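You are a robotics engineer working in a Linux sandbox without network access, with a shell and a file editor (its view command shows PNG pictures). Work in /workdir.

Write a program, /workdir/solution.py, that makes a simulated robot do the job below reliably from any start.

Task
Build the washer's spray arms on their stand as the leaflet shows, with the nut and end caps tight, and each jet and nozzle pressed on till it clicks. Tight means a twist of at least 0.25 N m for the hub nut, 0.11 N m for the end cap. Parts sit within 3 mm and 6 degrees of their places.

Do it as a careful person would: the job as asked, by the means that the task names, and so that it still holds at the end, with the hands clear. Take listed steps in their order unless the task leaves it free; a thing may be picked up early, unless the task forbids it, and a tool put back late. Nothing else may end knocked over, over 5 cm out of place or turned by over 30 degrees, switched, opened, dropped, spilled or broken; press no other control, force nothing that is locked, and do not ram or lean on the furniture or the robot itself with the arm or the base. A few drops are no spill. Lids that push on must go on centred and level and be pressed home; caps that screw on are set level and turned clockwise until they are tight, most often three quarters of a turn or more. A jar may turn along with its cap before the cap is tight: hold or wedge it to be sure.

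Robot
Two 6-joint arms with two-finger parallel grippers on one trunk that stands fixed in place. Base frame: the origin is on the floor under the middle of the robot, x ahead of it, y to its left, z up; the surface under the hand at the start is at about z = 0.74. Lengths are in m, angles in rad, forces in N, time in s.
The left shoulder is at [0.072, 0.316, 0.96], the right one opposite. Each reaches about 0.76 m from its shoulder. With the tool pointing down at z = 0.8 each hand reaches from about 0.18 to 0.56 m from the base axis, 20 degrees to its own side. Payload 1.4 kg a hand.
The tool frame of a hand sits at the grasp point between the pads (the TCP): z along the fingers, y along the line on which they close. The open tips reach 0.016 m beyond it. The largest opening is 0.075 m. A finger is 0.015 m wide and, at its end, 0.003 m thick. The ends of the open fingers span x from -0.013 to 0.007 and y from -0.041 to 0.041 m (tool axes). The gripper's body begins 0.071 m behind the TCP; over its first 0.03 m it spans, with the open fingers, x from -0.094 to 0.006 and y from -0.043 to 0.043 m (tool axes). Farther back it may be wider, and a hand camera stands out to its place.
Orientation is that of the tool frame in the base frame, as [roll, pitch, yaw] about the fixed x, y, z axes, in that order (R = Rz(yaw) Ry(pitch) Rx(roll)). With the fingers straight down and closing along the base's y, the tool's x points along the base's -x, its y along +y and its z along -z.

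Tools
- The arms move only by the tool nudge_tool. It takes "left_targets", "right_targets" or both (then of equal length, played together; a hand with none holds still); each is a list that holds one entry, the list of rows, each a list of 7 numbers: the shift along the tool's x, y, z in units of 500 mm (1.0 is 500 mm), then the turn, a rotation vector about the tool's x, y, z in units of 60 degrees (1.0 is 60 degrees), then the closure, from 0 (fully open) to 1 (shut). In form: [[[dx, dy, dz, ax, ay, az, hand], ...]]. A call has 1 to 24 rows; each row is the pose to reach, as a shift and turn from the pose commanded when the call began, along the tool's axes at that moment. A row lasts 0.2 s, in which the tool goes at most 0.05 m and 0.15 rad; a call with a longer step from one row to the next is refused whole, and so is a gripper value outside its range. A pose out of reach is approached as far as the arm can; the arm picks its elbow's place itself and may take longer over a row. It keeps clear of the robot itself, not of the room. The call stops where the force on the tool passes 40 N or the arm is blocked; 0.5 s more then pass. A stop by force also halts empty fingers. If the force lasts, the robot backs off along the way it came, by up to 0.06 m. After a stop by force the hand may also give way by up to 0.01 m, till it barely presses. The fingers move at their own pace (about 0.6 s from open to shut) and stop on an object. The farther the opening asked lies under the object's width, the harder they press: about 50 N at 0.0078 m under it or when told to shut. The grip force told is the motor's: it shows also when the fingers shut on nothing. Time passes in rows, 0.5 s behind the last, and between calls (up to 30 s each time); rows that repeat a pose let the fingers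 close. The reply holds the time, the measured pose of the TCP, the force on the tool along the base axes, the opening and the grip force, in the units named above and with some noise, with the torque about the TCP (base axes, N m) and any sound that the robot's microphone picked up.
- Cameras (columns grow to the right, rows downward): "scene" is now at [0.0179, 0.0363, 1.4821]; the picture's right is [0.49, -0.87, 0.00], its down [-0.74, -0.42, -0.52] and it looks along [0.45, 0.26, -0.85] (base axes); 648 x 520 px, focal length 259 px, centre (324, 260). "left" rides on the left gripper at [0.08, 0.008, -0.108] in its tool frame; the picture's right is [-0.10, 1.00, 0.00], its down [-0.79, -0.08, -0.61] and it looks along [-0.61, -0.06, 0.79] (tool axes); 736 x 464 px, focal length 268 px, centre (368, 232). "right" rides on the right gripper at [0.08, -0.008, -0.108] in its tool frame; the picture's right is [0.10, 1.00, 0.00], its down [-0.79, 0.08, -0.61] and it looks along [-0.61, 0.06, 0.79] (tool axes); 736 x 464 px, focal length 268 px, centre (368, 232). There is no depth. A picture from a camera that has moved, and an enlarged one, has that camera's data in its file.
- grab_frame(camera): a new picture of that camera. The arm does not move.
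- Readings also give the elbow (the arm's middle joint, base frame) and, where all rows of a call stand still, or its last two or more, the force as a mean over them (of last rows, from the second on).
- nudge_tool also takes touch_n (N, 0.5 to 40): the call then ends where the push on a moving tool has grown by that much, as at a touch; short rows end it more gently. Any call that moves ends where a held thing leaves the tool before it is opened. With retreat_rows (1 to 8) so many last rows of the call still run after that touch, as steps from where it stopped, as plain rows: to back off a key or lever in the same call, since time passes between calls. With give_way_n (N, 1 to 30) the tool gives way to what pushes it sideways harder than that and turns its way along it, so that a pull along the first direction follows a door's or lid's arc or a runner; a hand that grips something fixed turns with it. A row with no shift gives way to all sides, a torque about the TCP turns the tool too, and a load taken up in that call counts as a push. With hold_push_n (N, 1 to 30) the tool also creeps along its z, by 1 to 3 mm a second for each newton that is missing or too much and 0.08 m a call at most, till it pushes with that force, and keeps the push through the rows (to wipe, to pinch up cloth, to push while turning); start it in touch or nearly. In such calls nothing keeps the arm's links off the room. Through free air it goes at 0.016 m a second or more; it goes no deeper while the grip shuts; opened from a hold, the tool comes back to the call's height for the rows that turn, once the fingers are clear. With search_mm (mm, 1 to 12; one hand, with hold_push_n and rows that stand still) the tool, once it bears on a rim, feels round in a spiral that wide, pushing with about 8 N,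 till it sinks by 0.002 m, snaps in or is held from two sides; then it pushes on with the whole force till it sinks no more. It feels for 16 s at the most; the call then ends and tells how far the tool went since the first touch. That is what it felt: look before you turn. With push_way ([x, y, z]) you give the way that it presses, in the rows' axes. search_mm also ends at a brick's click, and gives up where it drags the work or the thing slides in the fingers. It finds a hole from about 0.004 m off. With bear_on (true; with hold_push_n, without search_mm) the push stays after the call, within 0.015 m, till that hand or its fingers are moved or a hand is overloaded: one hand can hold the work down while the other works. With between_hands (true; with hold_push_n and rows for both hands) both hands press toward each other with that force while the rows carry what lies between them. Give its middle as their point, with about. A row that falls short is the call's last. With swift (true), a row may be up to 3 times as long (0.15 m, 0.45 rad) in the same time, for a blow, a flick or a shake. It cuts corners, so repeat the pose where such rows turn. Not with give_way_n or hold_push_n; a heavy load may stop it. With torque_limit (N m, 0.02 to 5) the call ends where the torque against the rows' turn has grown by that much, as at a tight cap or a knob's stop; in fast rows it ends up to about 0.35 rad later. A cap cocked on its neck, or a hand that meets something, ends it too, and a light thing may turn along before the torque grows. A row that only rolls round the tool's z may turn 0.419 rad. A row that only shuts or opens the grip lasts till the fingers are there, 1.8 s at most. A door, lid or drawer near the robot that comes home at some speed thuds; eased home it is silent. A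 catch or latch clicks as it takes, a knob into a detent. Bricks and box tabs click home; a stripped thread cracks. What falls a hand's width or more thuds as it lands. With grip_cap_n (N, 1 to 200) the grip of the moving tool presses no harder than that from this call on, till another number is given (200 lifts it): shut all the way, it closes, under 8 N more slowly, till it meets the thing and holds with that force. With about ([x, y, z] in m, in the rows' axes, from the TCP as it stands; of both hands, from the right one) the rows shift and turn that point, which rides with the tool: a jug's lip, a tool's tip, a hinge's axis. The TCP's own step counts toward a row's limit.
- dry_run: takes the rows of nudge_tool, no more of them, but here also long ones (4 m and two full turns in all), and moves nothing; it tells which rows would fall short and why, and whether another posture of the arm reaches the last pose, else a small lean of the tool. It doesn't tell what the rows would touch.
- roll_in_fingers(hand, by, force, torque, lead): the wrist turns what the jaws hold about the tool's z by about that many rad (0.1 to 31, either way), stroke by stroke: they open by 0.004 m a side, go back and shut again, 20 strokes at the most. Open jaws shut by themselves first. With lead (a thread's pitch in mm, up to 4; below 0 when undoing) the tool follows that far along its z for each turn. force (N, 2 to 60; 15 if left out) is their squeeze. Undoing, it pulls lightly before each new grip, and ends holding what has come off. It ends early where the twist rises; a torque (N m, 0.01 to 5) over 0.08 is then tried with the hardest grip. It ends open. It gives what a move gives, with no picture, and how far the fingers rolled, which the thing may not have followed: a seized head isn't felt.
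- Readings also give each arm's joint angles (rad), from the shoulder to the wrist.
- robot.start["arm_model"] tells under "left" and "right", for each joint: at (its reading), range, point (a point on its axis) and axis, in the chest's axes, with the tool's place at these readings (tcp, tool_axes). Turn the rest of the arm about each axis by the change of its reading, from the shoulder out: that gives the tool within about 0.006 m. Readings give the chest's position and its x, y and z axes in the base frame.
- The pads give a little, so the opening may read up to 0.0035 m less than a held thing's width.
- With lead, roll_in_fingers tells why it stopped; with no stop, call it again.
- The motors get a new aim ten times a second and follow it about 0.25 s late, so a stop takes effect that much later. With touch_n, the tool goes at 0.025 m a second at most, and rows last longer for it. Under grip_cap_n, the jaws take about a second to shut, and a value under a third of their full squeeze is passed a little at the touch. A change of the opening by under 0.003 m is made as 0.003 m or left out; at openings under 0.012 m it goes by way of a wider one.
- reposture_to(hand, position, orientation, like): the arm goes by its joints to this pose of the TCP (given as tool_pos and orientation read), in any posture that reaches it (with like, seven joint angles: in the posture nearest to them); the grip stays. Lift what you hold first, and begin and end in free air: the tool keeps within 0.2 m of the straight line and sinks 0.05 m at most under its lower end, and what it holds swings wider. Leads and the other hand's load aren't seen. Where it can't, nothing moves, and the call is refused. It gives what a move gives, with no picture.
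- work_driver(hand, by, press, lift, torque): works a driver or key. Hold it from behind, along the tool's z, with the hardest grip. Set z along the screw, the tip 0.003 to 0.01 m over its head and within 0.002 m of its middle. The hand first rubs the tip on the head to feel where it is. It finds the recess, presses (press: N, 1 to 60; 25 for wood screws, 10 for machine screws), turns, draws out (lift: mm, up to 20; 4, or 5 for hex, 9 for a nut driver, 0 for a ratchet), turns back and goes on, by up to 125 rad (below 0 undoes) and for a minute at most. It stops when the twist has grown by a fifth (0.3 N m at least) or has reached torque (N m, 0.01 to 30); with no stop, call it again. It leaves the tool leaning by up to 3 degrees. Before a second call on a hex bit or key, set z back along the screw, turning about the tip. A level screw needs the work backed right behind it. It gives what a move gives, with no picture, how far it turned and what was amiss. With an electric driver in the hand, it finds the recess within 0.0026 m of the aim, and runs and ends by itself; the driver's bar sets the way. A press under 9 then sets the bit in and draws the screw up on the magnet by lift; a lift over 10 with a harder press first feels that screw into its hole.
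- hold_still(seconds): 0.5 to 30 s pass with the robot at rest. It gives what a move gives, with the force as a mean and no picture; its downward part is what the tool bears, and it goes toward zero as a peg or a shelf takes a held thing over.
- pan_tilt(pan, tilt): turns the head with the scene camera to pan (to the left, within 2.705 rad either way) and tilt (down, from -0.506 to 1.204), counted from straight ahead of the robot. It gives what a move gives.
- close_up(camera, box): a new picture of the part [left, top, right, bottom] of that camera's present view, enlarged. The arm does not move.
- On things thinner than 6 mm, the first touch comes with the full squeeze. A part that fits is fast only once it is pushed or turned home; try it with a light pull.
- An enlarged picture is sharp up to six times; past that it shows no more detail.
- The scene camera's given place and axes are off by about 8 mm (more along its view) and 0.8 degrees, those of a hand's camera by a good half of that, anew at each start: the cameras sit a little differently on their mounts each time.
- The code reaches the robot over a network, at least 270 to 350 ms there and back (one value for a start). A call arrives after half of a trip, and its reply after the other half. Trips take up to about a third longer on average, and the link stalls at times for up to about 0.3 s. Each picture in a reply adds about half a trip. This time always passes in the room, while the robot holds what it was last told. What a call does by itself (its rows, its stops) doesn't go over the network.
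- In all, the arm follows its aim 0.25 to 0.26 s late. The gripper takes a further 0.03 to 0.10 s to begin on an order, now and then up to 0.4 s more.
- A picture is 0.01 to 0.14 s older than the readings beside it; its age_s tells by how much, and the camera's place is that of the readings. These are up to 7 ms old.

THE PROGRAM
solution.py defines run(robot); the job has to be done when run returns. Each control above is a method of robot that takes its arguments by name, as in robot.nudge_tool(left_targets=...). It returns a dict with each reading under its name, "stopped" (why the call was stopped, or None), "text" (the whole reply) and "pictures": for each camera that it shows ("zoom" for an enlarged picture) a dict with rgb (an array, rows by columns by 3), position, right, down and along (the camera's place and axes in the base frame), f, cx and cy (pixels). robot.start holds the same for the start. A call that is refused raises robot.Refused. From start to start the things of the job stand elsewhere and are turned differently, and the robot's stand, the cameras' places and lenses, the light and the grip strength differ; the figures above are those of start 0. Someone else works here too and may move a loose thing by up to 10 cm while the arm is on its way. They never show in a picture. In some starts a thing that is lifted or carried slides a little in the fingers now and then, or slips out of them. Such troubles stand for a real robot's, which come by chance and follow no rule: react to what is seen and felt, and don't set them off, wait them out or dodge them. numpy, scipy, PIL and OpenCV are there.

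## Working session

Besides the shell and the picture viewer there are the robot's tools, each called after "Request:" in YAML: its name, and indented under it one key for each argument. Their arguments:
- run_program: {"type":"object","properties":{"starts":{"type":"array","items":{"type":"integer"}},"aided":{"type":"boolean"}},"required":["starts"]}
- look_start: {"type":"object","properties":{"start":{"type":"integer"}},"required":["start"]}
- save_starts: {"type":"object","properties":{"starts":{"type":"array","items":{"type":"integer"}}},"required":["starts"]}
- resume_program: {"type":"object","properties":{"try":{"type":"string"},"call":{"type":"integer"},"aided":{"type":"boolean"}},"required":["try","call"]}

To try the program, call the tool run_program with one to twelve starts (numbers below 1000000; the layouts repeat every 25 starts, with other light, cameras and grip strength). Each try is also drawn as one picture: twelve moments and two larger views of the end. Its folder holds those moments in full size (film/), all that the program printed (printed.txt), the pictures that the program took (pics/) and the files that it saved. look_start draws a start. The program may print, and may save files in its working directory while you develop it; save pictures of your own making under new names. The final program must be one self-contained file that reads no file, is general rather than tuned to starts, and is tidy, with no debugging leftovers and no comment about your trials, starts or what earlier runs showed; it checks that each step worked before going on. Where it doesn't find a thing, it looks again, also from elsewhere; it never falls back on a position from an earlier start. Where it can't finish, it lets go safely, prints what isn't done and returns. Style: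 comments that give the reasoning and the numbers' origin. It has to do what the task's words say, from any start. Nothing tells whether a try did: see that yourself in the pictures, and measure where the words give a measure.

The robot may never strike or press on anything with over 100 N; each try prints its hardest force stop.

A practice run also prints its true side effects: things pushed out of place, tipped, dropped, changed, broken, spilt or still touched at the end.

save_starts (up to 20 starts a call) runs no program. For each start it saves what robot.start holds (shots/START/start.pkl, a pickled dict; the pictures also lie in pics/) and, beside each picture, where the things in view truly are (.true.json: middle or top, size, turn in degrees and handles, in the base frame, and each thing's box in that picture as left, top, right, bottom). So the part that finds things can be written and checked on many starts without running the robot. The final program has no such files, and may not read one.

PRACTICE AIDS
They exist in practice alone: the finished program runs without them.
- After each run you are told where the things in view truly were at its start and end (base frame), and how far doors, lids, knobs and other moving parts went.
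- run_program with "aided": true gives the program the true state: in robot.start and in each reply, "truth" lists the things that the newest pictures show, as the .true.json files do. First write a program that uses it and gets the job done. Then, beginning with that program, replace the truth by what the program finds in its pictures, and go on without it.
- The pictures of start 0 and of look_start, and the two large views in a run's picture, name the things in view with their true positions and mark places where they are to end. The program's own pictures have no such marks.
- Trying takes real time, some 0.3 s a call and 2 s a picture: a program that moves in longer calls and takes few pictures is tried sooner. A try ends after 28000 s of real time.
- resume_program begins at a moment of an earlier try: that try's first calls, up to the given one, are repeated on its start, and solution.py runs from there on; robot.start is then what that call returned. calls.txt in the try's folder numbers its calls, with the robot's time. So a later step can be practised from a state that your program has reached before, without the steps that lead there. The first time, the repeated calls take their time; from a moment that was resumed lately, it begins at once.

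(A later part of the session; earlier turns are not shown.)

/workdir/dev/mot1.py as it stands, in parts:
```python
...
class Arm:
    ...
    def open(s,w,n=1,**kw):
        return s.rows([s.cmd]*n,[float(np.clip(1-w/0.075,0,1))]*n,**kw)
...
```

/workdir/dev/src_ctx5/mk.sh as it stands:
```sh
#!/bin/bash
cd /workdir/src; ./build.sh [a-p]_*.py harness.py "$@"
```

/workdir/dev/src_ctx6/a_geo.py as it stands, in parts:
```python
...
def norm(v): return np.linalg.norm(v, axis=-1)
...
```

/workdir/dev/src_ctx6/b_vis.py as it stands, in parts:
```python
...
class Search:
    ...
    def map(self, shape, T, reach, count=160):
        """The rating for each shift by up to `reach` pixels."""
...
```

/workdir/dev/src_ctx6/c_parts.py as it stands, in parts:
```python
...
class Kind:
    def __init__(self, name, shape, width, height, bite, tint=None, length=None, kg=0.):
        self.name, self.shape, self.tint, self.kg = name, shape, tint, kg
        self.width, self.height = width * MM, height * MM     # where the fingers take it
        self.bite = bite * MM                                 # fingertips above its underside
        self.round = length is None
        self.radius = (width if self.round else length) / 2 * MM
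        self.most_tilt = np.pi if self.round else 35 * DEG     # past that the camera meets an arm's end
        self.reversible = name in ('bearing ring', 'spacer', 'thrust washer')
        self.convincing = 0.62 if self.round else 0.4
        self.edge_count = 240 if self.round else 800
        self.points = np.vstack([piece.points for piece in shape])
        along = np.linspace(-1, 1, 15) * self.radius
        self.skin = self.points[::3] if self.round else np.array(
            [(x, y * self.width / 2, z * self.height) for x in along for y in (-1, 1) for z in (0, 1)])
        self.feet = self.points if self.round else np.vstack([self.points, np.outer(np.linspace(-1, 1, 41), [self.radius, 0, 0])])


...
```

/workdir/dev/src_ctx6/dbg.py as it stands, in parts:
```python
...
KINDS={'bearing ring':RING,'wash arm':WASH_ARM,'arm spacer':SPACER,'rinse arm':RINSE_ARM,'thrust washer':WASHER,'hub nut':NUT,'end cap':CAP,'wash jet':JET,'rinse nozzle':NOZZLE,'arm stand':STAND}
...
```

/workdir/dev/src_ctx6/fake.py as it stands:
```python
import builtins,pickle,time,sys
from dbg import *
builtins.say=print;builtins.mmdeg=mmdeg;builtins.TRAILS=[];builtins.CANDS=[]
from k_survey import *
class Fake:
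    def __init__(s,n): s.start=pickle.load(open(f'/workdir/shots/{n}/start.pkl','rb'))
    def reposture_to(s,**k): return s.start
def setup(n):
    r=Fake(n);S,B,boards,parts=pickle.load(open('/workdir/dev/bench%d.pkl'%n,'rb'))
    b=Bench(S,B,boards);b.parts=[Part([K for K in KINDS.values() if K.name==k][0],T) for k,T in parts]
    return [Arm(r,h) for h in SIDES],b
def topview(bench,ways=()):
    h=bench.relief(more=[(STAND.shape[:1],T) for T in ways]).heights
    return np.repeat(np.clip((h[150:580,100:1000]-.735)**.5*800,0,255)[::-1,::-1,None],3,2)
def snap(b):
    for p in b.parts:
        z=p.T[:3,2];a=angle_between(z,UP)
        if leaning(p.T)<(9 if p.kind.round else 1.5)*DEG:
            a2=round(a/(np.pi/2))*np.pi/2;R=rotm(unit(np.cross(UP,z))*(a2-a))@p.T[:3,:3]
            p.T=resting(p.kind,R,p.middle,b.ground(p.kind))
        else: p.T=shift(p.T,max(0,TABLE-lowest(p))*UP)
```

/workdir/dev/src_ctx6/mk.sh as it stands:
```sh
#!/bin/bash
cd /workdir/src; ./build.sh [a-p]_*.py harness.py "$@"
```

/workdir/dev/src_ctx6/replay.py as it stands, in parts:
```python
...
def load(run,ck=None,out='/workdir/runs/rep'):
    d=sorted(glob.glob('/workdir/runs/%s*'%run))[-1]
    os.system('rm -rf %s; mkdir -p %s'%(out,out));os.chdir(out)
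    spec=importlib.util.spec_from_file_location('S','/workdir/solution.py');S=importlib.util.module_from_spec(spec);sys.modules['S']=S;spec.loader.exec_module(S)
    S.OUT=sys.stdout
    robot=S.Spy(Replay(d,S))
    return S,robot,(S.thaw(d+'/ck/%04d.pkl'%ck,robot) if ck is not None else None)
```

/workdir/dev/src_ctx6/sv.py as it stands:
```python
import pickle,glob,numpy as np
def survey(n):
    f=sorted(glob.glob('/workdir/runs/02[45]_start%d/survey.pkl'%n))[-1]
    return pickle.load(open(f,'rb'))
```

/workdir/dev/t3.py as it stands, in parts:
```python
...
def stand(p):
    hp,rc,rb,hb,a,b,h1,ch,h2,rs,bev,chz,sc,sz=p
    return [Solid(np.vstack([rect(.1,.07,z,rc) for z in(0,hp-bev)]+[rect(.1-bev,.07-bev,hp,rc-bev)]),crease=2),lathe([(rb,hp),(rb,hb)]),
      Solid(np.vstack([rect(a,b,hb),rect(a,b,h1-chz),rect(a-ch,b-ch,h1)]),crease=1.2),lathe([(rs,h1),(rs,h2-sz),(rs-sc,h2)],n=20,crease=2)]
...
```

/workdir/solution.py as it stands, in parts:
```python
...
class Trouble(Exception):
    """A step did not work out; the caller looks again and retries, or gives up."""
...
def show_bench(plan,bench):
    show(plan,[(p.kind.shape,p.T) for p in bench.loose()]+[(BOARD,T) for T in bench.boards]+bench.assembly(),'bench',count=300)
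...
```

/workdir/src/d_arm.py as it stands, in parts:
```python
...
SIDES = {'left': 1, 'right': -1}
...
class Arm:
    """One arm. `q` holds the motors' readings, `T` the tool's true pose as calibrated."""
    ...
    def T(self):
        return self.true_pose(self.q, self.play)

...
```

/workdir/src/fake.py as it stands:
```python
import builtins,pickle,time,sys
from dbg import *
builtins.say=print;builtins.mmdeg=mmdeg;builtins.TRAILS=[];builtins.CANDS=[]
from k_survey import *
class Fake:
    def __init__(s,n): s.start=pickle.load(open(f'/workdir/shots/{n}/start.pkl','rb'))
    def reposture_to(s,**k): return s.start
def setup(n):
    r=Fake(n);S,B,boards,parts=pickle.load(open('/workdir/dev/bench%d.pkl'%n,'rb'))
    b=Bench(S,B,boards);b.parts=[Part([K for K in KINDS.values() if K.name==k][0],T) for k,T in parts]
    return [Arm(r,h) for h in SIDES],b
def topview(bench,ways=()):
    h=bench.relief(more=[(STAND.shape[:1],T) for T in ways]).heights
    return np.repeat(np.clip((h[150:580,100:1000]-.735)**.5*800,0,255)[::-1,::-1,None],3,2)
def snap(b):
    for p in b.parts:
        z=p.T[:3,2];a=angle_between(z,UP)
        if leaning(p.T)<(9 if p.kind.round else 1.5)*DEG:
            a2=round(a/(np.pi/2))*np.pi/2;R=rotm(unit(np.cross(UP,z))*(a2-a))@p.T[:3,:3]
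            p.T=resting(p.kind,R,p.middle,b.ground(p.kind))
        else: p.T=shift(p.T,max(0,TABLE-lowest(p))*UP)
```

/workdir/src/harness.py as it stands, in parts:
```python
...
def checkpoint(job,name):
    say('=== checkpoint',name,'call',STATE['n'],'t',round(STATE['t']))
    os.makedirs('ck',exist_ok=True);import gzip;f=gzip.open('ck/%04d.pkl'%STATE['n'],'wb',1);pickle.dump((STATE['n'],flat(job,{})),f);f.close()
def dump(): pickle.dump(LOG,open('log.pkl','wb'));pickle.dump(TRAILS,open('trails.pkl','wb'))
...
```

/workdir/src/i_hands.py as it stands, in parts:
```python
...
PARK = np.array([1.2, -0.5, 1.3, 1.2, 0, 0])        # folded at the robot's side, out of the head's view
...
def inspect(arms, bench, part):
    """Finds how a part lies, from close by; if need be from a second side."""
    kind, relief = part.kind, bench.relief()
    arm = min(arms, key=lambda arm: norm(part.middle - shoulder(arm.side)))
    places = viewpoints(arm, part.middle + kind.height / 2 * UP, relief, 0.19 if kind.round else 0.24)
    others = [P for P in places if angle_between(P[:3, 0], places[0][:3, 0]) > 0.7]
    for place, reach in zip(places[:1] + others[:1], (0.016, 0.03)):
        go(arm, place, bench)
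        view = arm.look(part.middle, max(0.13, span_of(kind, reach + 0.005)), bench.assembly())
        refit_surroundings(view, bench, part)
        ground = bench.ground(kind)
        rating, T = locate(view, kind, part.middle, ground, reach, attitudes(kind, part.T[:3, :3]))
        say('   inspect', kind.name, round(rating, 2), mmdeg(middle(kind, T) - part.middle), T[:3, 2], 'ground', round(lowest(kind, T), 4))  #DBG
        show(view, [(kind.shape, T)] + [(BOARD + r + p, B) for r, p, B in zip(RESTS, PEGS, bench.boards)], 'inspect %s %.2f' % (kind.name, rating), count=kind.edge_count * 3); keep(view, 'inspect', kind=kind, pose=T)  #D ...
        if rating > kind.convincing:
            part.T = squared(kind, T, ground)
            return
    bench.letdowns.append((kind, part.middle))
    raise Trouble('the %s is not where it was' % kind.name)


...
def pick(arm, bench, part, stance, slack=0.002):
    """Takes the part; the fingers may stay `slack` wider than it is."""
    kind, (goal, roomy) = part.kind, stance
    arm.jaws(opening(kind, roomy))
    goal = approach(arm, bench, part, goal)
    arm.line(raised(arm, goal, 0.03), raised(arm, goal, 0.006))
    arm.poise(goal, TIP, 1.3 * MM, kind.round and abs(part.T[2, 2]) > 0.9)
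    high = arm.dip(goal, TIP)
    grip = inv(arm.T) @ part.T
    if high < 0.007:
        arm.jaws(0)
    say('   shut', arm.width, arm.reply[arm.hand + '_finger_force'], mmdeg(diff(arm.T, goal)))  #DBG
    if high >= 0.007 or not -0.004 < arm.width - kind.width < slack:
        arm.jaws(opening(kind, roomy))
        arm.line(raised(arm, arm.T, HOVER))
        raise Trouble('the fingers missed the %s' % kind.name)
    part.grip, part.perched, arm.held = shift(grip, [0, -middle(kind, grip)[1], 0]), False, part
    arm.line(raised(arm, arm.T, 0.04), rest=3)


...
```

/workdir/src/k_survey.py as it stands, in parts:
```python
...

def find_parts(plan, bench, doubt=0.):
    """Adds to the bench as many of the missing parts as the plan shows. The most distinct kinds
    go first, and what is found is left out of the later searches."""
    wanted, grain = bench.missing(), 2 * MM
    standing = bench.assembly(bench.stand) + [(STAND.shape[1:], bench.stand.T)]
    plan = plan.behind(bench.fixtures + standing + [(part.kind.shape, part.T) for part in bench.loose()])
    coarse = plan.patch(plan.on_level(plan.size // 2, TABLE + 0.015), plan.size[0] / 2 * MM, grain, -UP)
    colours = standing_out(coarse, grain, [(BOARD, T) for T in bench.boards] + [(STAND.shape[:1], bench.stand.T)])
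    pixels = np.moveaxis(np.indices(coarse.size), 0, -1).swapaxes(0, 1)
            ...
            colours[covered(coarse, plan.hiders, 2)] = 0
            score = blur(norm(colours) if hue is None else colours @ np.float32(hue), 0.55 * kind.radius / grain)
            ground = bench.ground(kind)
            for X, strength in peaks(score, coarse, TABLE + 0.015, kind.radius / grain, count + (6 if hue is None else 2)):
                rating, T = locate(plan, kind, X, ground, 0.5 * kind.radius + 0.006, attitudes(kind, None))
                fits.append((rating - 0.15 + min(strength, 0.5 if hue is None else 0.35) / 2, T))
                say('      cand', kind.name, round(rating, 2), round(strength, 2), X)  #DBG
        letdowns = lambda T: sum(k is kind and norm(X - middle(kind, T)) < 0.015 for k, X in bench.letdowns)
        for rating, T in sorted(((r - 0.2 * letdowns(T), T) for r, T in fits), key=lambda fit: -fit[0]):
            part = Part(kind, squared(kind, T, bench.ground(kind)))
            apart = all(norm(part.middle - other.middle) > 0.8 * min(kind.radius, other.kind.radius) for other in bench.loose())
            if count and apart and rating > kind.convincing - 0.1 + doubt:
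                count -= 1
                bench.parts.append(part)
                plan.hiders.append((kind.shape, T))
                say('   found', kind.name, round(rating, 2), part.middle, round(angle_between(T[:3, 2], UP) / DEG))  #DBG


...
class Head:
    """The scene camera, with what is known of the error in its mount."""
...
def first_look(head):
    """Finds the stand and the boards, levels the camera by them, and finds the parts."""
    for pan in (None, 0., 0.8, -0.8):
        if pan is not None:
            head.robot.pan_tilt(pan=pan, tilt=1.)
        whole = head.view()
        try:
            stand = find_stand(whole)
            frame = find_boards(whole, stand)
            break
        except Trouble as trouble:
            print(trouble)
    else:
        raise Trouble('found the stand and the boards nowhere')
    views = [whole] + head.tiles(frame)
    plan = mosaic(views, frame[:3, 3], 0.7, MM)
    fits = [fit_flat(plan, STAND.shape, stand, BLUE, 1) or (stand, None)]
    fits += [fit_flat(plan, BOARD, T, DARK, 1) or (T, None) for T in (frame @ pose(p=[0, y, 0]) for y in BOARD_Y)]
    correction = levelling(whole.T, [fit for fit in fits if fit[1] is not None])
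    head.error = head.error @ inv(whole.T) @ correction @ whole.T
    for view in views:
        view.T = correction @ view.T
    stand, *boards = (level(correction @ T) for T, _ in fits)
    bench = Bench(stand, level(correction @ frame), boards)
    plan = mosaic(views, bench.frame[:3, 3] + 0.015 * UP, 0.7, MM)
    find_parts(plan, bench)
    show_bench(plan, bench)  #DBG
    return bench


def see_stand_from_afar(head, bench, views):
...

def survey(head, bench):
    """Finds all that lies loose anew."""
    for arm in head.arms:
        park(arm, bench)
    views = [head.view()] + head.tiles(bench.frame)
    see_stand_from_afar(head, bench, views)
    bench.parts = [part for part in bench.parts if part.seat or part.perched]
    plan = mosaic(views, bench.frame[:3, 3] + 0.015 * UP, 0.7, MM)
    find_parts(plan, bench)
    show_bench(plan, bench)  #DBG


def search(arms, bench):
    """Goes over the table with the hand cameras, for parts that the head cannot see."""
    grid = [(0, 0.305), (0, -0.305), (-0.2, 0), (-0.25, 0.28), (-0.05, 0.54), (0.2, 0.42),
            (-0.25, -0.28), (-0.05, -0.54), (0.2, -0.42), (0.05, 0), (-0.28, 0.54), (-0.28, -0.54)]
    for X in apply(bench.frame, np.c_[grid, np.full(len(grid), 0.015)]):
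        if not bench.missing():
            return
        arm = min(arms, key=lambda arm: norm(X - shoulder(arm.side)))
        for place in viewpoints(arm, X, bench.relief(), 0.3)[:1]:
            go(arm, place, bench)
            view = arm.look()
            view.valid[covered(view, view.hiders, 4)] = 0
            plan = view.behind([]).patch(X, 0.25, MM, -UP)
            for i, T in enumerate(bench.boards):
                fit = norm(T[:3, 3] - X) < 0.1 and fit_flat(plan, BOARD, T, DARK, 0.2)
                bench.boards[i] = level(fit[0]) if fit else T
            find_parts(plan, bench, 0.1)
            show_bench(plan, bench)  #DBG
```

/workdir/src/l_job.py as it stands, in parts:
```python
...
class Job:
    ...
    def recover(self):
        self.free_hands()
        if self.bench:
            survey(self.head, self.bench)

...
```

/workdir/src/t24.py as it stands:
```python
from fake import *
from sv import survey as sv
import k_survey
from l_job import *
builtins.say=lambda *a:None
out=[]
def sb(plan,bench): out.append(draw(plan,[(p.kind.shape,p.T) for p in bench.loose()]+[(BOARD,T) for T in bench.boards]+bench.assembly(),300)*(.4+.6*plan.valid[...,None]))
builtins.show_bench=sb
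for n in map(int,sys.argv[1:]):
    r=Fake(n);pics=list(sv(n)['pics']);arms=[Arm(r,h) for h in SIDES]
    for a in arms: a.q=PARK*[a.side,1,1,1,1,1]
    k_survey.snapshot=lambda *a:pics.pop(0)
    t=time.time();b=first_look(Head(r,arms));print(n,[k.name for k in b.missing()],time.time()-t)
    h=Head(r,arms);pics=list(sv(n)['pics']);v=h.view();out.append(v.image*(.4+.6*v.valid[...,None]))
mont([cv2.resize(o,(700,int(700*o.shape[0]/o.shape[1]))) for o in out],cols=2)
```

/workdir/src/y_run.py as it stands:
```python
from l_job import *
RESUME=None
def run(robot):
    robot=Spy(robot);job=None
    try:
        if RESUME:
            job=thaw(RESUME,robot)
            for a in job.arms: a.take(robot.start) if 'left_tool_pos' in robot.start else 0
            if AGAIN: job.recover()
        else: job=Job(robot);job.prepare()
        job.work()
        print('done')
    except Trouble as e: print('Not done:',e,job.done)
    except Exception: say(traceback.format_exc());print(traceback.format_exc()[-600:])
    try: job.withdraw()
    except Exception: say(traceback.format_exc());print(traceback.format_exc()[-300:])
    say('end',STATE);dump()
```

View /workdir/pics/a.png

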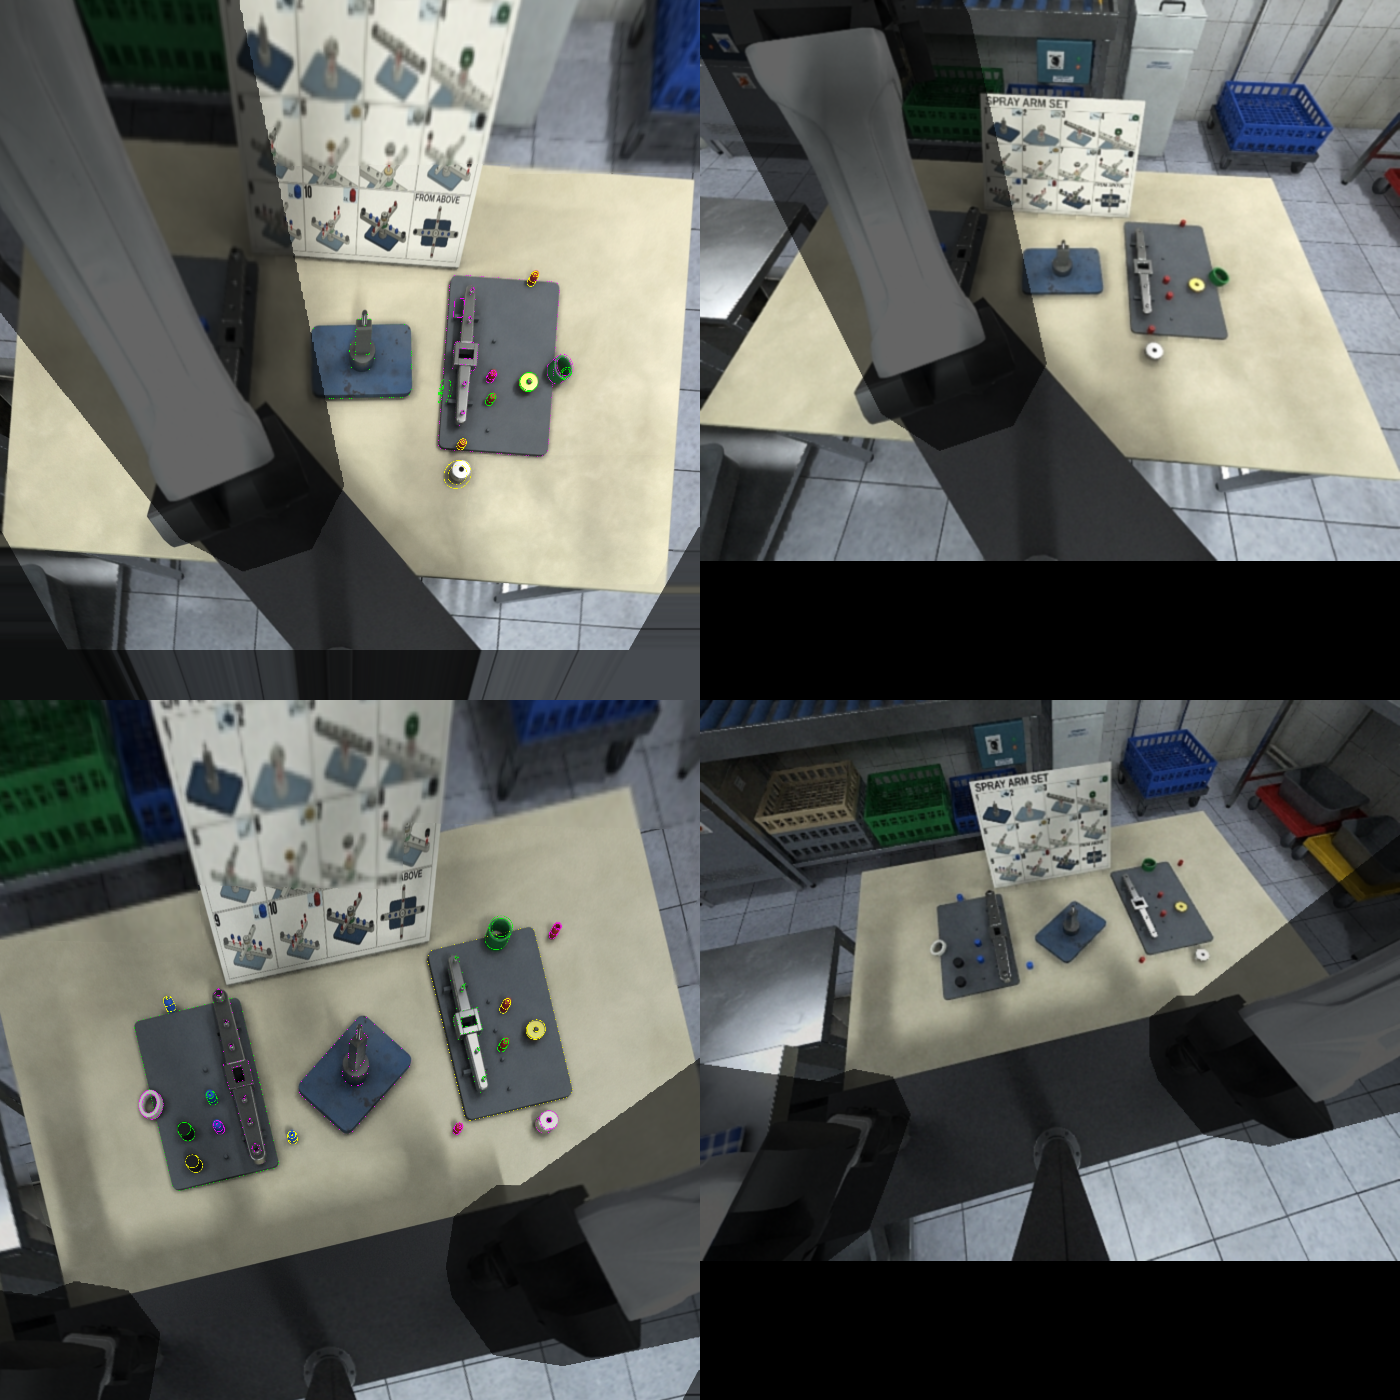

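```bash
cd /workdir/src; cat > t25.py <<'E'
from fake import *
from sv import survey as sv
import k_survey
from l_job import *
builtins.show_bench=lambda *a:0
rows=[]
def say(*a):
    if a[0].strip()=='cand': rows.append((n,)+a[1:])
    if a[0].strip()=='found' and 'arm' in a[1]: rows.append((n,a[1],a[2],.3,a[3]))
builtins.say=say
res=[]
for n in map(int,sys.argv[2:]):
    r=Fake(n);s=sv(n);pics=list(s['pics']);arms=[Arm(r,h) for h in SIDES];rows.clear()
    for a in arms: a.q=PARK*[a.side,1,1,1,1,1]
    k_survey.snapshot=lambda *a:pics.pop(0)
    b=first_look(Head(r,arms))
    st=[t for t in s['truth'] if t['name']=='arm stand'][0];d=st['centre'][:2]-b.stand.T[:2,3]
    for _,name,rating,strength,X in rows:
        t=min(s['truth'],key=lambda t:norm(X[:2]+d-t['centre'][:2]));near=norm(X[:2]+d-t['centre'][:2])<.02+.3*KINDS[t['name']].radius
        res.append((n,name,rating,strength,KINDS[t['name']].name if near else None))
pickle.dump(res,open('/workdir/dev/res%s.pkl'%sys.argv[1],'wb'))
E
(python t25.py a 0 1 2 3 4 5 6 7 8 9 &  python t25.py b 10 11 12 13 14 15 16 17 18 19; wait); cat > t26.py <<'E'
import pickle,numpy as np
R=sum([pickle.load(open('/workdir/dev/res%s.pkl'%k,'rb')) for k in 'ab'],[])
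for name in dict.fromkeys(r[1] for r in R):
    f=lambda L:' '.join('%d:%.2f/%.2f%s'%(r[0],r[2],r[3],'' if r[4] in(None,name) else '('+r[4][:4]+')') for r in L)
    print(name,'\n  TRUE',f(sorted([r for r in R if r[1]==name==r[4]],key=lambda r:r[2])[:7]),'| weakest',f(sorted([r for r in R if r[1]==name==r[4]],key=lambda r:r[3])[:3]))
    print('  FALSE',f(sorted([r for r in R if r[1]==name and r[4] is None],key=lambda r:-r[2])[:7]))
    print('  OTHER',f(sorted([r for r in R if r[1]==name and r[4] not in(name,None)],key=lambda r:-r[2])[:6]))
E
python t26.py
```

```text
wash arm 
  TRUE 4:0.65/0.30 0:0.67/0.30 15:0.69/0.30 3:0.70/0.30 8:0.70/0.30 12:0.70/0.30 1:0.71/0.30 | weakest 0:0.67/0.30 1:0.71/0.30 2:0.73/0.30
  FALSE 
  OTHER 
rinse arm 
  TRUE 0:0.41/0.30 17:0.42/0.30 10:0.62/0.30 19:0.63/0.30 3:0.64/0.30 9:0.64/0.30 5:0.65/0.30 | weakest 0:0.41/0.30 1:0.73/0.30 2:0.67/0.30
  FALSE 
  OTHER 
jet 
  TRUE 8:0.66/0.69 9:0.71/0.68 14:0.72/0.73 13:0.75/0.68 18:0.78/0.67 3:0.79/0.55 5:0.80/0.69 | weakest 18:0.90/0.40 4:0.89/0.46 18:0.84/0.46
  FALSE 6:0.55/0.21 0:0.50/0.14 2:0.49/0.18 11:0.43/0.10 6:0.41/0.06 13:0.40/0.23 4:0.39/0.09
  OTHER 6:0.60/0.20(spac) 14:0.58/0.23(spac) 15:0.58/0.22(spac) 17:0.55/0.23(spac) 10:0.54/0.22(spac) 14:0.54/0.22(spac)
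nozzle 
  TRUE 16:0.72/0.45 13:0.77/0.42 13:0.79/0.54 13:0.81/0.53 4:0.82/0.51 7:0.82/0.49 8:0.82/0.54 | weakest 0:0.88/0.32 3:0.86/0.37 7:0.83/0.38
  FALSE 9:0.85/0.42 5:0.84/0.51 14:0.82/0.56 17:0.82/0.52 19:0.80/0.53 1:0.79/0.54 8:0.79/0.44
  OTHER 12:0.65/0.11(thru) 12:0.60/0.13(thru) 7:0.59/0.08(thru) 8:0.57/0.11(thru) 7:0.53/0.11(thru) 19:0.50/0.34(thru)
spacer 
  TRUE 10:0.89/0.35 14:0.91/0.35 15:0.92/0.33 1:0.93/0.24 1:0.94/0.25 13:0.94/0.27 13:0.94/0.26 | weakest 11:0.97/0.21 3:0.97/0.22 9:0.98/0.22
  FALSE 14:0.45/0.02 15:0.37/0.01 11:0.34/0.02 3:0.32/0.02 0:0.29/0.02 2:0.20/0.02 10:0.09/0.01
  OTHER 9:0.45/0.02(thru) 1:0.44/0.08(thru) 19:0.44/0.05(thru) 11:0.43/0.05(thru) 14:0.43/0.07(thru) 18:0.42/0.07(thru)
thrust washer 
  TRUE 8:0.86/0.76 12:0.95/0.95 0:0.96/0.53 10:0.96/0.60 4:0.97/0.67 7:0.97/0.92 9:0.97/0.56 | weakest 0:0.96/0.53 9:0.97/0.56 10:0.96/0.60
  FALSE 0:0.47/0.41 17:0.39/0.49 6:0.34/0.46 19:0.34/0.59 7:0.33/0.54 7:0.33/0.46 15:0.33/0.51
  OTHER 0:0.60/0.81(bear) 12:0.57/1.02(hub ) 15:0.51/0.65(bear) 16:0.50/0.64(bear) 14:0.49/1.01(hub ) 14:0.49/0.59(bear)
bearing ring 
  TRUE 17:0.91/0.68 19:0.94/0.47 0:0.95/0.64 2:0.96/0.71 7:0.96/0.74 8:0.96/0.56 12:0.96/0.74 | weakest 19:0.94/0.47 14:0.97/0.52 5:0.98/0.55
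  FALSE 13:0.52/0.27 14:0.50/0.33 0:0.48/0.33 6:0.48/0.34 8:0.48/0.29 7:0.45/0.36 7:0.44/0.41
  OTHER 17:0.73/0.65(hub ) 18:0.70/0.67(hub ) 6:0.69/0.67(hub ) 3:0.67/0.71(hub ) 19:0.67/0.39(hub ) 2:0.66/0.67(hub )
end cap 
  TRUE 18:0.72/0.59 11:0.80/0.76 0:0.83/0.76 4:0.83/0.65 10:0.83/0.30 1:0.85/0.58 3:0.85/0.66 | weakest 10:0.83/0.30 13:0.86/0.55 0:0.93/0.58
  FALSE 6:0.62/0.27 15:0.54/0.31 19:0.54/0.32 6:0.50/0.30 9:0.46/0.19 16:0.44/0.39 18:0.44/0.34
  OTHER 12:0.59/0.42(hub ) 7:0.47/0.53(hub ) 0:0.46/0.42(hub ) 2:0.43/0.63(hub ) 17:0.43/0.58(hub ) 16:0.42/0.47(hub )
hub nut 
  TRUE 0:0.66/0.62 10:0.67/0.75 19:0.74/0.46 16:0.75/0.74 2:0.77/0.89 5:0.77/0.65 13:0.77/0.60 | weakest 19:0.74/0.46 9:0.83/0.57 13:0.77/0.60
  FALSE 7:0.82/0.32 8:0.79/0.33 13:0.75/0.28 7:0.73/0.33 13:0.68/0.32 12:0.63/0.31 5:0.62/0.37
  OTHER 7:0.92/0.30(thru) 7:0.64/0.31(rins) 9:0.63/0.22(rins) 11:0.60/0.40(wash) 14:0.59/0.26(wash) 6:0.57/0.36(rins)
```

```bash
cd /workdir/src; python - <<'E'
def sub(f,a,b,n=1):
    s=open(f).read(); assert s.count(a)>=1,(f,a); open(f,'w').write(s.replace(a,b) if n==0 else s.replace(a,b,n))
sub('c_parts.py',"        self.convincing = 0.62 if self.round else 0.4\n","""        self.convincing = 0.62 if self.round else 0.38      # a rating that chance edges do not reach
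        self.lookalike = {'bearing ring': 0.22, 'thrust washer': 0.14, 'hub nut': 0.06, 'end cap': 0.03}.get(name, 0)
""")
sub('k_survey.py',"def find_parts(plan, bench, doubt=0.):","def find_parts(plan, bench, lenience=0.):")
sub('k_survey.py',"rating > kind.convincing - 0.1 + doubt","rating > kind.convincing + kind.lookalike - lenience")
sub('k_survey.py',"r - 0.2 * letdowns(T)","r - 0.12 * letdowns(T)")
sub('k_survey.py',"def survey(head, bench):","def survey(head, bench, lenience):")
sub('k_survey.py',"""    find_parts(plan, bench)
    show_bench(plan, bench)  #DBG


def search""","""    find_parts(plan, bench, lenience)
    show_bench(plan, bench)  #DBG


def search""")
sub('k_survey.py',"find_parts(plan, bench, 0.1)","find_parts(plan, bench)")
sub('l_job.py',"survey(self.head, self.bench)","survey(self.head, self.bench, 0.03 * (self.setbacks - 1))")
sub('i_hands.py',"    bench.letdowns.append((kind, part.middle))\n","")
sub('i_hands.py',"        if rating > kind.convincing:\n","        if rating > kind.convincing + kind.lookalike / 2:\n")
sub('i_hands.py',"    raise Trouble('the %s is not where it was' % kind.name)","    bench.letdowns.append((kind, part.middle))\n    raise Trouble('the %s is not where it was' % kind.name)")
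sub('i_hands.py',"        raise Trouble('the fingers missed","        bench.letdowns.append((kind, part.middle))\n        raise Trouble('the fingers missed")
E
./mk.sh y_run.py; python t24.py 6 0 | tail -2; cat > lint.py <<'E'
import ast,builtins,sys,symtable
src=open('/workdir/solution.py').read();t=symtable.symtable(src,'s','exec');G={s.get_name() for s in t.get_symbols() if s.is_assigned() or s.is_imported() or s.is_namespace()}
def walk(t):
    for s in t.get_symbols():
        if s.is_global() and s.is_referenced() and s.get_name() not in G and not hasattr(builtins,s.get_name()): print('undefined',s.get_name(),'in',t.get_name())
    for c in t.get_children(): walk(c)
walk(t)
import collections
d=collections.Counter(n.name for n in ast.parse(src).body if isinstance(n,(ast.FunctionDef,ast.ClassDef)));print('twice',[k for k,v in d.items() if v>1])
E
python lint.py
```

```text
6 ['bearing ring', 'wash arm', 'end cap', 'end cap', 'jet', 'jet', 'jet', 'jet'] 11.886465311050415
0 ['jet'] 13.74707293510437
undefined AGAIN in run
twice ['flat']
```

```bash
cd /workdir/src; sed -i 's/\bunflat(/unfreeze(/g; s/\bflat(/freeze(/g' harness.py; sed -i 's/^RESUME=None/RESUME=None;AGAIN=False/' y_run.py; ./mk.sh y_run.py; python lint.py; grep -n "freeze" harness.py | wc -l; sed -n '/^class Job/,$p' l_job.py | head -60
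```

```text
twice []
11
class Job:
    def __init__(self, robot):
        self.robot, self.bench, self.done = robot, None, 0
        self.arms = [Arm(robot, hand) for hand in SIDES]
        self.arms[0].other, self.arms[1].other = self.arms[::-1]
        self.head, self.dice, self.setbacks = Head(robot, self.arms), np.random.default_rng(0), 0

    def persist(self, step, *arguments, tries=7):
        """Takes a step; after a setback it frees the hands, looks again and starts the step anew."""
        for self.setbacks in range(tries):
            try:
                if self.setbacks:
                    self.recover()
                return step(*arguments)
            except (Trouble, self.robot.Refused) as trouble:
                print('Setback:', trouble)
                say('SETBACK', trouble, [(f.name, f.lineno) for f in traceback.extract_tb(trouble.__traceback__)][1:]); checkpoint(self, 'setback')  #DBG
        raise Trouble('too many setbacks')

    def free_hands(self):
        for arm in self.arms:
            if not arm.parked:
                arm.restate()
                if arm.held and arm.width > arm.held.kind.width - 0.005:
                    set_down(arm, self.bench)
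                if arm.held:
                    arm.held.grip = arm.held = None
                if arm.closure > 0.97:
                    arm.jaws(arm.width + 0.016)

    def recover(self):
        self.free_hands()
        if self.bench:
            survey(self.head, self.bench, 0.03 * (self.setbacks - 1))

    def look_round(self):
        # Nothing on the table that the arms start over is taller than the stand's 0.125 m.
        for arm in self.arms:
            fold(arm, Relief(np.full(CELLS, TABLE + 0.125, np.float32), []))
        self.bench = first_look(self.head)

    def calibrate(self, arm):
        bench = self.bench
        arm.errors, arm.sightings = arm.USUAL.copy(), []
        wake(arm, bench)
        calibrate(arm, bench.stand.T, bench.relief())
        park(arm, bench)
        views = [self.head.view(), self.head.view(apply(bench.stand.T, oblong(200, 200, 0)))]
        if see_stand_from_afar(self.head, bench, views) > 0.008:
            raise Trouble('the stand was moved while the %s arm took its bearings' % arm.hand)

    def whim(self, arm, poses):
        return self.dice.uniform(0, 1.5 * min(self.setbacks, 2), len(poses))

    def fetch(self, part, seat):
        """Lays the part down and takes it anew as often as it needs to be turned over, handed
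        over or drawn nearer. Gives the arm that holds it and its stance at the seat; without
        a seat, it leaves the part on a free spot."""
        arms, bench = self.arms, self.bench
        for _ in range(9):
```

```bash
cd /workdir/src; python - <<'E'
s=open('harness.py').read()
s=s.replace("""    os.makedirs('ck',exist_ok=True)""","""    if name=='setback':
        STATE['setbacks']=STATE.get('setbacks',0)+1
        if job.robot.truth: say('   truth',[(t['name'],t['centre'],t['tilt']) for t in job.robot.truth][:6])
        if STATE['setbacks']>12: raise RuntimeError('dev limit')
    os.makedirs('ck',exist_ok=True)""")
open('harness.py','w').write(s)
E
./mk.sh y_run.py; python lint.py
```

```text
twice []
```

Request:
run_program:
  starts: [1,3,6,13]
  aided: true

```text
start 1: the program ran to its end; ended at 138 s after 61 calls; force stops 0; side effects: none; picture: runs/026_start1/film.png
truly, at the start (base frame, m): arm stand middle [0.458, 0.048, 0.802], turned 108.0 degrees; bearing ring middle [0.542, 0.449, 0.752], turned -14.0 degrees; wash arm middle [0.545, 0.29, 0.772], turned 0.0 degrees; arm spacer middle [0.718, -0.311, 0.757], turned 24.0 degrees; rinse arm middle [0.545, -0.17, 0.768], turned 0.0 degrees; thrust washer middle [0.505, -0.3, 0.76], turned -90.0 degrees; hub nut middle [0.38, -0.277, 0.758], turned 39.0 degrees; end cap middle [0.41, 0.42, 0.757], turned -90.0 degrees; end cap middle [0.46, 0.4, 0.757], turned -141.0 degrees; wash jet middle [0.333, 0.431, 0.749], turned 56.0 degrees; wash jet middle [0.47, 0.355, 0.757], turned -90.0 degrees; wash jet middle [0.674, 0.444, 0.757], turned -60.0 degrees; rinse nozzle middle [0.458, -0.324, 0.757], turned -103.0 degrees; rinse nozzle middle [0.507, -0.097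, 0.749], turned 66.0 degrees; rinse nozzle middle [0.51, -0.238, 0.757], turned -84.0 degrees; rinse nozzle middle [0.673, -0.251, 0.757], turned -102.0 degrees
truly, at the end (base frame, m): arm stand middle [0.458, 0.048, 0.802], turned 108.0 degrees; bearing ring middle [0.542, 0.449, 0.752], turned -14.0 degrees; wash arm middle [0.545, 0.29, 0.772], turned 0.0 degrees; arm spacer middle [0.718, -0.311, 0.757], turned 24.0 degrees; rinse arm middle [0.545, -0.17, 0.768], turned 0.0 degrees; thrust washer middle [0.505, -0.3, 0.76], turned -90.0 degrees; hub nut middle [0.38, -0.277, 0.758], turned 39.0 degrees; end cap middle [0.41, 0.42, 0.757], turned -90.0 degrees; end cap middle [0.46, 0.4, 0.757], turned -141.0 degrees; wash jet middle [0.333, 0.431, 0.749], turned 56.0 degrees; wash jet middle [0.47, 0.355, 0.757], turned -90.0 degrees; wash jet middle [0.53, 0.355, 0.757], turned -90.0 degrees; wash jet middle [0.674, 0.444, 0.757], turned -60.0 degrees; rinse nozzle middle [0.458, -0.324, 0.757], turned -103.0 degrees; rinse nozzle middle [0.507, -0.097, 0.749], turned 66.0 degrees; rinse nozzle middle [0.51, -0.238, 0.757], turned -84.0 degrees
.prepare()
                         ~~~~~~~~~~~^^
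  File "solution.py", line 2270, in prepare
    checkpoint(self, 'calibrated')  #DBG
    ~~~~~~~~~~^^^^^^^^^^^^^^^^^^^^
  File "solution.py", line 2313, in checkpoint
    os.makedirs('ck',exist_ok=True);import gzip;f=gzip.open('ck/%04d.pkl'%STATE['n'],'wb',1);pickle.dump((STATE['n'],freeze(job,{})),f);f.close()
                                                                                             ~~~~~~~~~~~^^^^^^^^^^^^^^^^^^^^^^^^^^^^^^^
_pickle.PicklingError: Can't pickle <class '<run_path>.Solid'>: import of module '<run_path>' failed

start 3: the program ran to its end; ended at 144 s after 63 calls; force stops 0; side effects: none; picture: runs/026_start3/film.png
truly, at the start (base frame, m): arm stand middle [0.506, 0.055, 0.802], turned -74.0 degrees; bearing ring middle [0.698, 0.495, 0.752], turned -92.0 degrees; wash arm middle [0.545, 0.34, 0.772], turned 0.0 degrees; arm spacer middle [0.573, -0.267, 0.757], turned -108.0 degrees; rinse arm middle [0.545, -0.12, 0.768], turned 0.0 degrees; thrust washer middle [0.505, -0.25, 0.76], turned -90.0 degrees; hub nut middle [0.336, -0.264, 0.75], turned -134.0 degrees; end cap middle [0.273, 0.416, 0.75], turned 69.0 degrees; end cap middle [0.437, 0.481, 0.757], turned -172.0 degrees; wash jet middle [0.473, 0.27, 0.749], turned -156.0 degrees; wash jet middle [0.47, 0.405, 0.757], turned -90.0 degrees; wash jet middle [0.547, 0.388, 0.757], turned 76.0 degrees; wash jet middle [0.639, 0.408, 0.757], turned 92.0 degrees; rinse nozzle middle [0.261, -0.077, 0.749], turned -123.0 degrees; rinse nozzle middle [0.47, -0.18, 0.757], turned -90.0 degrees; rinse nozzle middle [0.5, -0.169, 0.757], turned 4.0 degrees
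truly, at the end (base frame, m): arm stand middle [0.506, 0.055, 0.802], turned -74.0 degrees; bearing ring middle [0.698, 0.495, 0.752], turned -92.0 degrees; wash arm middle [0.545, 0.34, 0.772], turned 0.0 degrees; arm spacer middle [0.573, -0.267, 0.757], turned -108.0 degrees; rinse arm middle [0.545, -0.12, 0.768], turned 0.0 degrees; thrust washer middle [0.505, -0.25, 0.76], turned -90.0 degrees; hub nut middle [0.336, -0.264, 0.75], turned -134.0 degrees; end cap middle [0.273, 0.416, 0.75], turned 69.0 degrees; end cap middle [0.437, 0.481, 0.757], turned -172.0 degrees; wash jet middle [0.473, 0.27, 0.749], turned -156.0 degrees; wash jet middle [0.47, 0.405, 0.757], turned -90.0 degrees; wash jet middle [0.547, 0.388, 0.757], turned 76.0 degrees; wash jet middle [0.639, 0.408, 0.757], turned 92.0 degrees; rinse nozzle middle [0.261, -0.077, 0.749], turned -123.0 degrees; rinse nozzle middle [0.47, -0.18, 0.757], turned -90.0 degrees; rinse nozzle middle [0.5, -0.169, 0.757], turned 4.0 degrees
.prepare()
                         ~~~~~~~~~~~^^
  File "solution.py", line 2270, in prepare
    checkpoint(self, 'calibrated')  #DBG
    ~~~~~~~~~~^^^^^^^^^^^^^^^^^^^^
  File "solution.py", line 2313, in checkpoint
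    os.makedirs('ck',exist_ok=True);import gzip;f=gzip.open('ck/%04d.pkl'%STATE['n'],'wb',1);pickle.dump((STATE['n'],freeze(job,{})),f);f.close()
                                                                                             ~~~~~~~~~~~^^^^^^^^^^^^^^^^^^^^^^^^^^^^^^^
_pickle.PicklingError: Can't pickle <class '<run_path>.Solid'>: import of module '<run_path>' failed

start 6: the program ran to its end; ended at 57 s after 26 calls; force stops 0; side effects: none; picture: runs/026_start6/film.png
truly, at the start (base frame, m): arm stand middle [0.388, 0.434, 0.802], turned 140.0 degrees; bearing ring middle [0.18, 0.854, 0.752], turned -86.0 degrees; wash arm middle [0.216, 0.626, 0.772], turned 45.0 degrees; arm spacer middle [0.671, 0.159, 0.756], turned -132.0 degrees; rinse arm middle [0.541, 0.301, 0.768], turned 45.0 degrees; thrust washer middle [0.605, 0.18, 0.76], turned -45.0 degrees; hub nut middle [0.392, 0.137, 0.75], turned -94.0 degrees; end cap middle [0.024, 0.645, 0.757], turned 91.0 degrees; end cap middle [0.074, 0.668, 0.757], turned -45.0 degrees; wash jet middle [0.02, 0.541, 0.751], turned 55.0 degrees; wash jet middle [0.117, 0.619, 0.757], turned -45.0 degrees; wash jet middle [0.193, 0.691, 0.757], turned 76.0 degrees; wash jet middle [0.105, 0.749, 0.757], turned 33.0 degrees; rinse nozzle middle [0.426, 0.175, 0.757], turned 148.0 degrees; rinse nozzle middle [0.53, 0.205, 0.757], turned -45.0 degrees; rinse nozzle middle [0.561, 0.239, 0.757], turned 64.0 degrees
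truly, at the end (base frame, m): arm stand middle [0.388, 0.434, 0.802], turned 140.0 degrees; bearing ring middle [0.18, 0.854, 0.752], turned -86.0 degrees; wash arm middle [0.216, 0.626, 0.772], turned 45.0 degrees; arm spacer middle [0.671, 0.159, 0.756], turned -132.0 degrees; rinse arm middle [0.541, 0.301, 0.768], turned 45.0 degrees; thrust washer middle [0.605, 0.18, 0.76], turned -45.0 degrees; hub nut middle [0.392, 0.137, 0.75], turned -94.0 degrees; end cap middle [0.024, 0.645, 0.757], turned 91.0 degrees; end cap middle [0.074, 0.668, 0.757], turned -45.0 degrees; wash jet middle [0.02, 0.541, 0.751], turned 55.0 degrees; wash jet middle [0.117, 0.619, 0.757], turned -45.0 degrees; wash jet middle [0.193, 0.691, 0.757], turned 76.0 degrees; wash jet middle [0.105, 0.749, 0.757], turned 33.0 degrees; rinse nozzle middle [0.426, 0.175, 0.757], turned 148.0 degrees; rinse nozzle middle [0.53, 0.205, 0.757], turned -45.0 degrees; rinse nozzle middle [0.561, 0.239, 0.757], turned 64.0 degrees
Setback: the left arm was stopped on its way
checkpoint(self, 'setback')  #DBG
                                                                                                            ~~~~~~~~~~^^^^^^^^^^^^^^^^^
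  File "solution.py", line 2313, in checkpoint
    os.makedirs('ck',exist_ok=True);import gzip;f=gzip.open('ck/%04d.pkl'%STATE['n'],'wb',1);pickle.dump((STATE['n'],freeze(job,{})),f);f.close()
                                                                                             ~~~~~~~~~~~^^^^^^^^^^^^^^^^^^^^^^^^^^^^^^^
_pickle.PicklingError: Can't pickle <class '<run_path>.Solid'>: import of module '<run_path>' failed

start 13: the program ran to its end; ended at 139 s after 62 calls; force stops 0; side effects: none; picture: runs/026_start13/film.png
truly, at the start (base frame, m): arm stand middle [0.51, -0.185, 0.802], turned 125.0 degrees; bearing ring middle [0.546, 0.227, 0.752], turned 123.0 degrees; wash arm middle [0.545, 0.04, 0.772], turned 0.0 degrees; arm spacer middle [0.709, -0.524, 0.757], turned -9.0 degrees; rinse arm middle [0.545, -0.42, 0.768], turned 0.0 degrees; thrust washer middle [0.505, -0.55, 0.76], turned -90.0 degrees; hub nut middle [0.326, -0.535, 0.75], turned -149.0 degrees; end cap middle [0.41, 0.17, 0.757], turned -90.0 degrees; end cap middle [0.475, 0.17, 0.757], turned -90.0 degrees; wash jet middle [0.42, -0.034, 0.749], turned 54.0 degrees; wash jet middle [0.47, 0.105, 0.757], turned -90.0 degrees; wash jet middle [0.53, 0.105, 0.757], turned -90.0 degrees; wash jet middle [0.732, 0.144, 0.752], turned 152.0 degrees; rinse nozzle middle [0.496, -0.486, 0.757], turned -30.0 degrees; rinse nozzle middle [0.571, -0.508, 0.757], turned -20.0 degrees; rinse nozzle middle [0.697, -0.642, 0.749], turned 169.0 degrees
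truly, at the end (base frame, m): arm stand middle [0.51, -0.185, 0.802], turned 125.0 degrees; bearing ring middle [0.546, 0.227, 0.752], turned 123.0 degrees; wash arm middle [0.545, 0.04, 0.772], turned 0.0 degrees; arm spacer middle [0.709, -0.524, 0.757], turned -9.0 degrees; rinse arm middle [0.545, -0.42, 0.768], turned 0.0 degrees; thrust washer middle [0.505, -0.55, 0.76], turned -90.0 degrees; hub nut middle [0.326, -0.535, 0.75], turned -149.0 degrees; end cap middle [0.41, 0.17, 0.757], turned -90.0 degrees; end cap middle [0.475, 0.17, 0.757], turned -90.0 degrees; wash jet middle [0.42, -0.034, 0.749], turned 54.0 degrees; wash jet middle [0.47, 0.105, 0.757], turned -90.0 degrees; wash jet middle [0.53, 0.105, 0.757], turned -90.0 degrees; wash jet middle [0.732, 0.144, 0.752], turned 152.0 degrees; rinse nozzle middle [0.357, -0.362, 0.749], turned 54.0 degrees; rinse nozzle middle [0.496, -0.486, 0.757], turned -30.0 degrees; rinse nozzle middle [0.571, -0.508, 0.757], turned -20.0 degrees
.prepare()
                         ~~~~~~~~~~~^^
  File "solution.py", line 2270, in prepare
    checkpoint(self, 'calibrated')  #DBG
    ~~~~~~~~~~^^^^^^^^^^^^^^^^^^^^
  File "solution.py", line 2313, in checkpoint
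    os.makedirs('ck',exist_ok=True);import gzip;f=gzip.open('ck/%04d.pkl'%STATE['n'],'wb',1);pickle.dump((STATE['n'],freeze(job,{})),f);f.close()
                                                                                             ~~~~~~~~~~~^^^^^^^^^^^^^^^^^^^^^^^^^^^^^^^
_pickle.PicklingError: Can't pickle <class '<run_path>.Solid'>: import of module '<run_path>' failed
```

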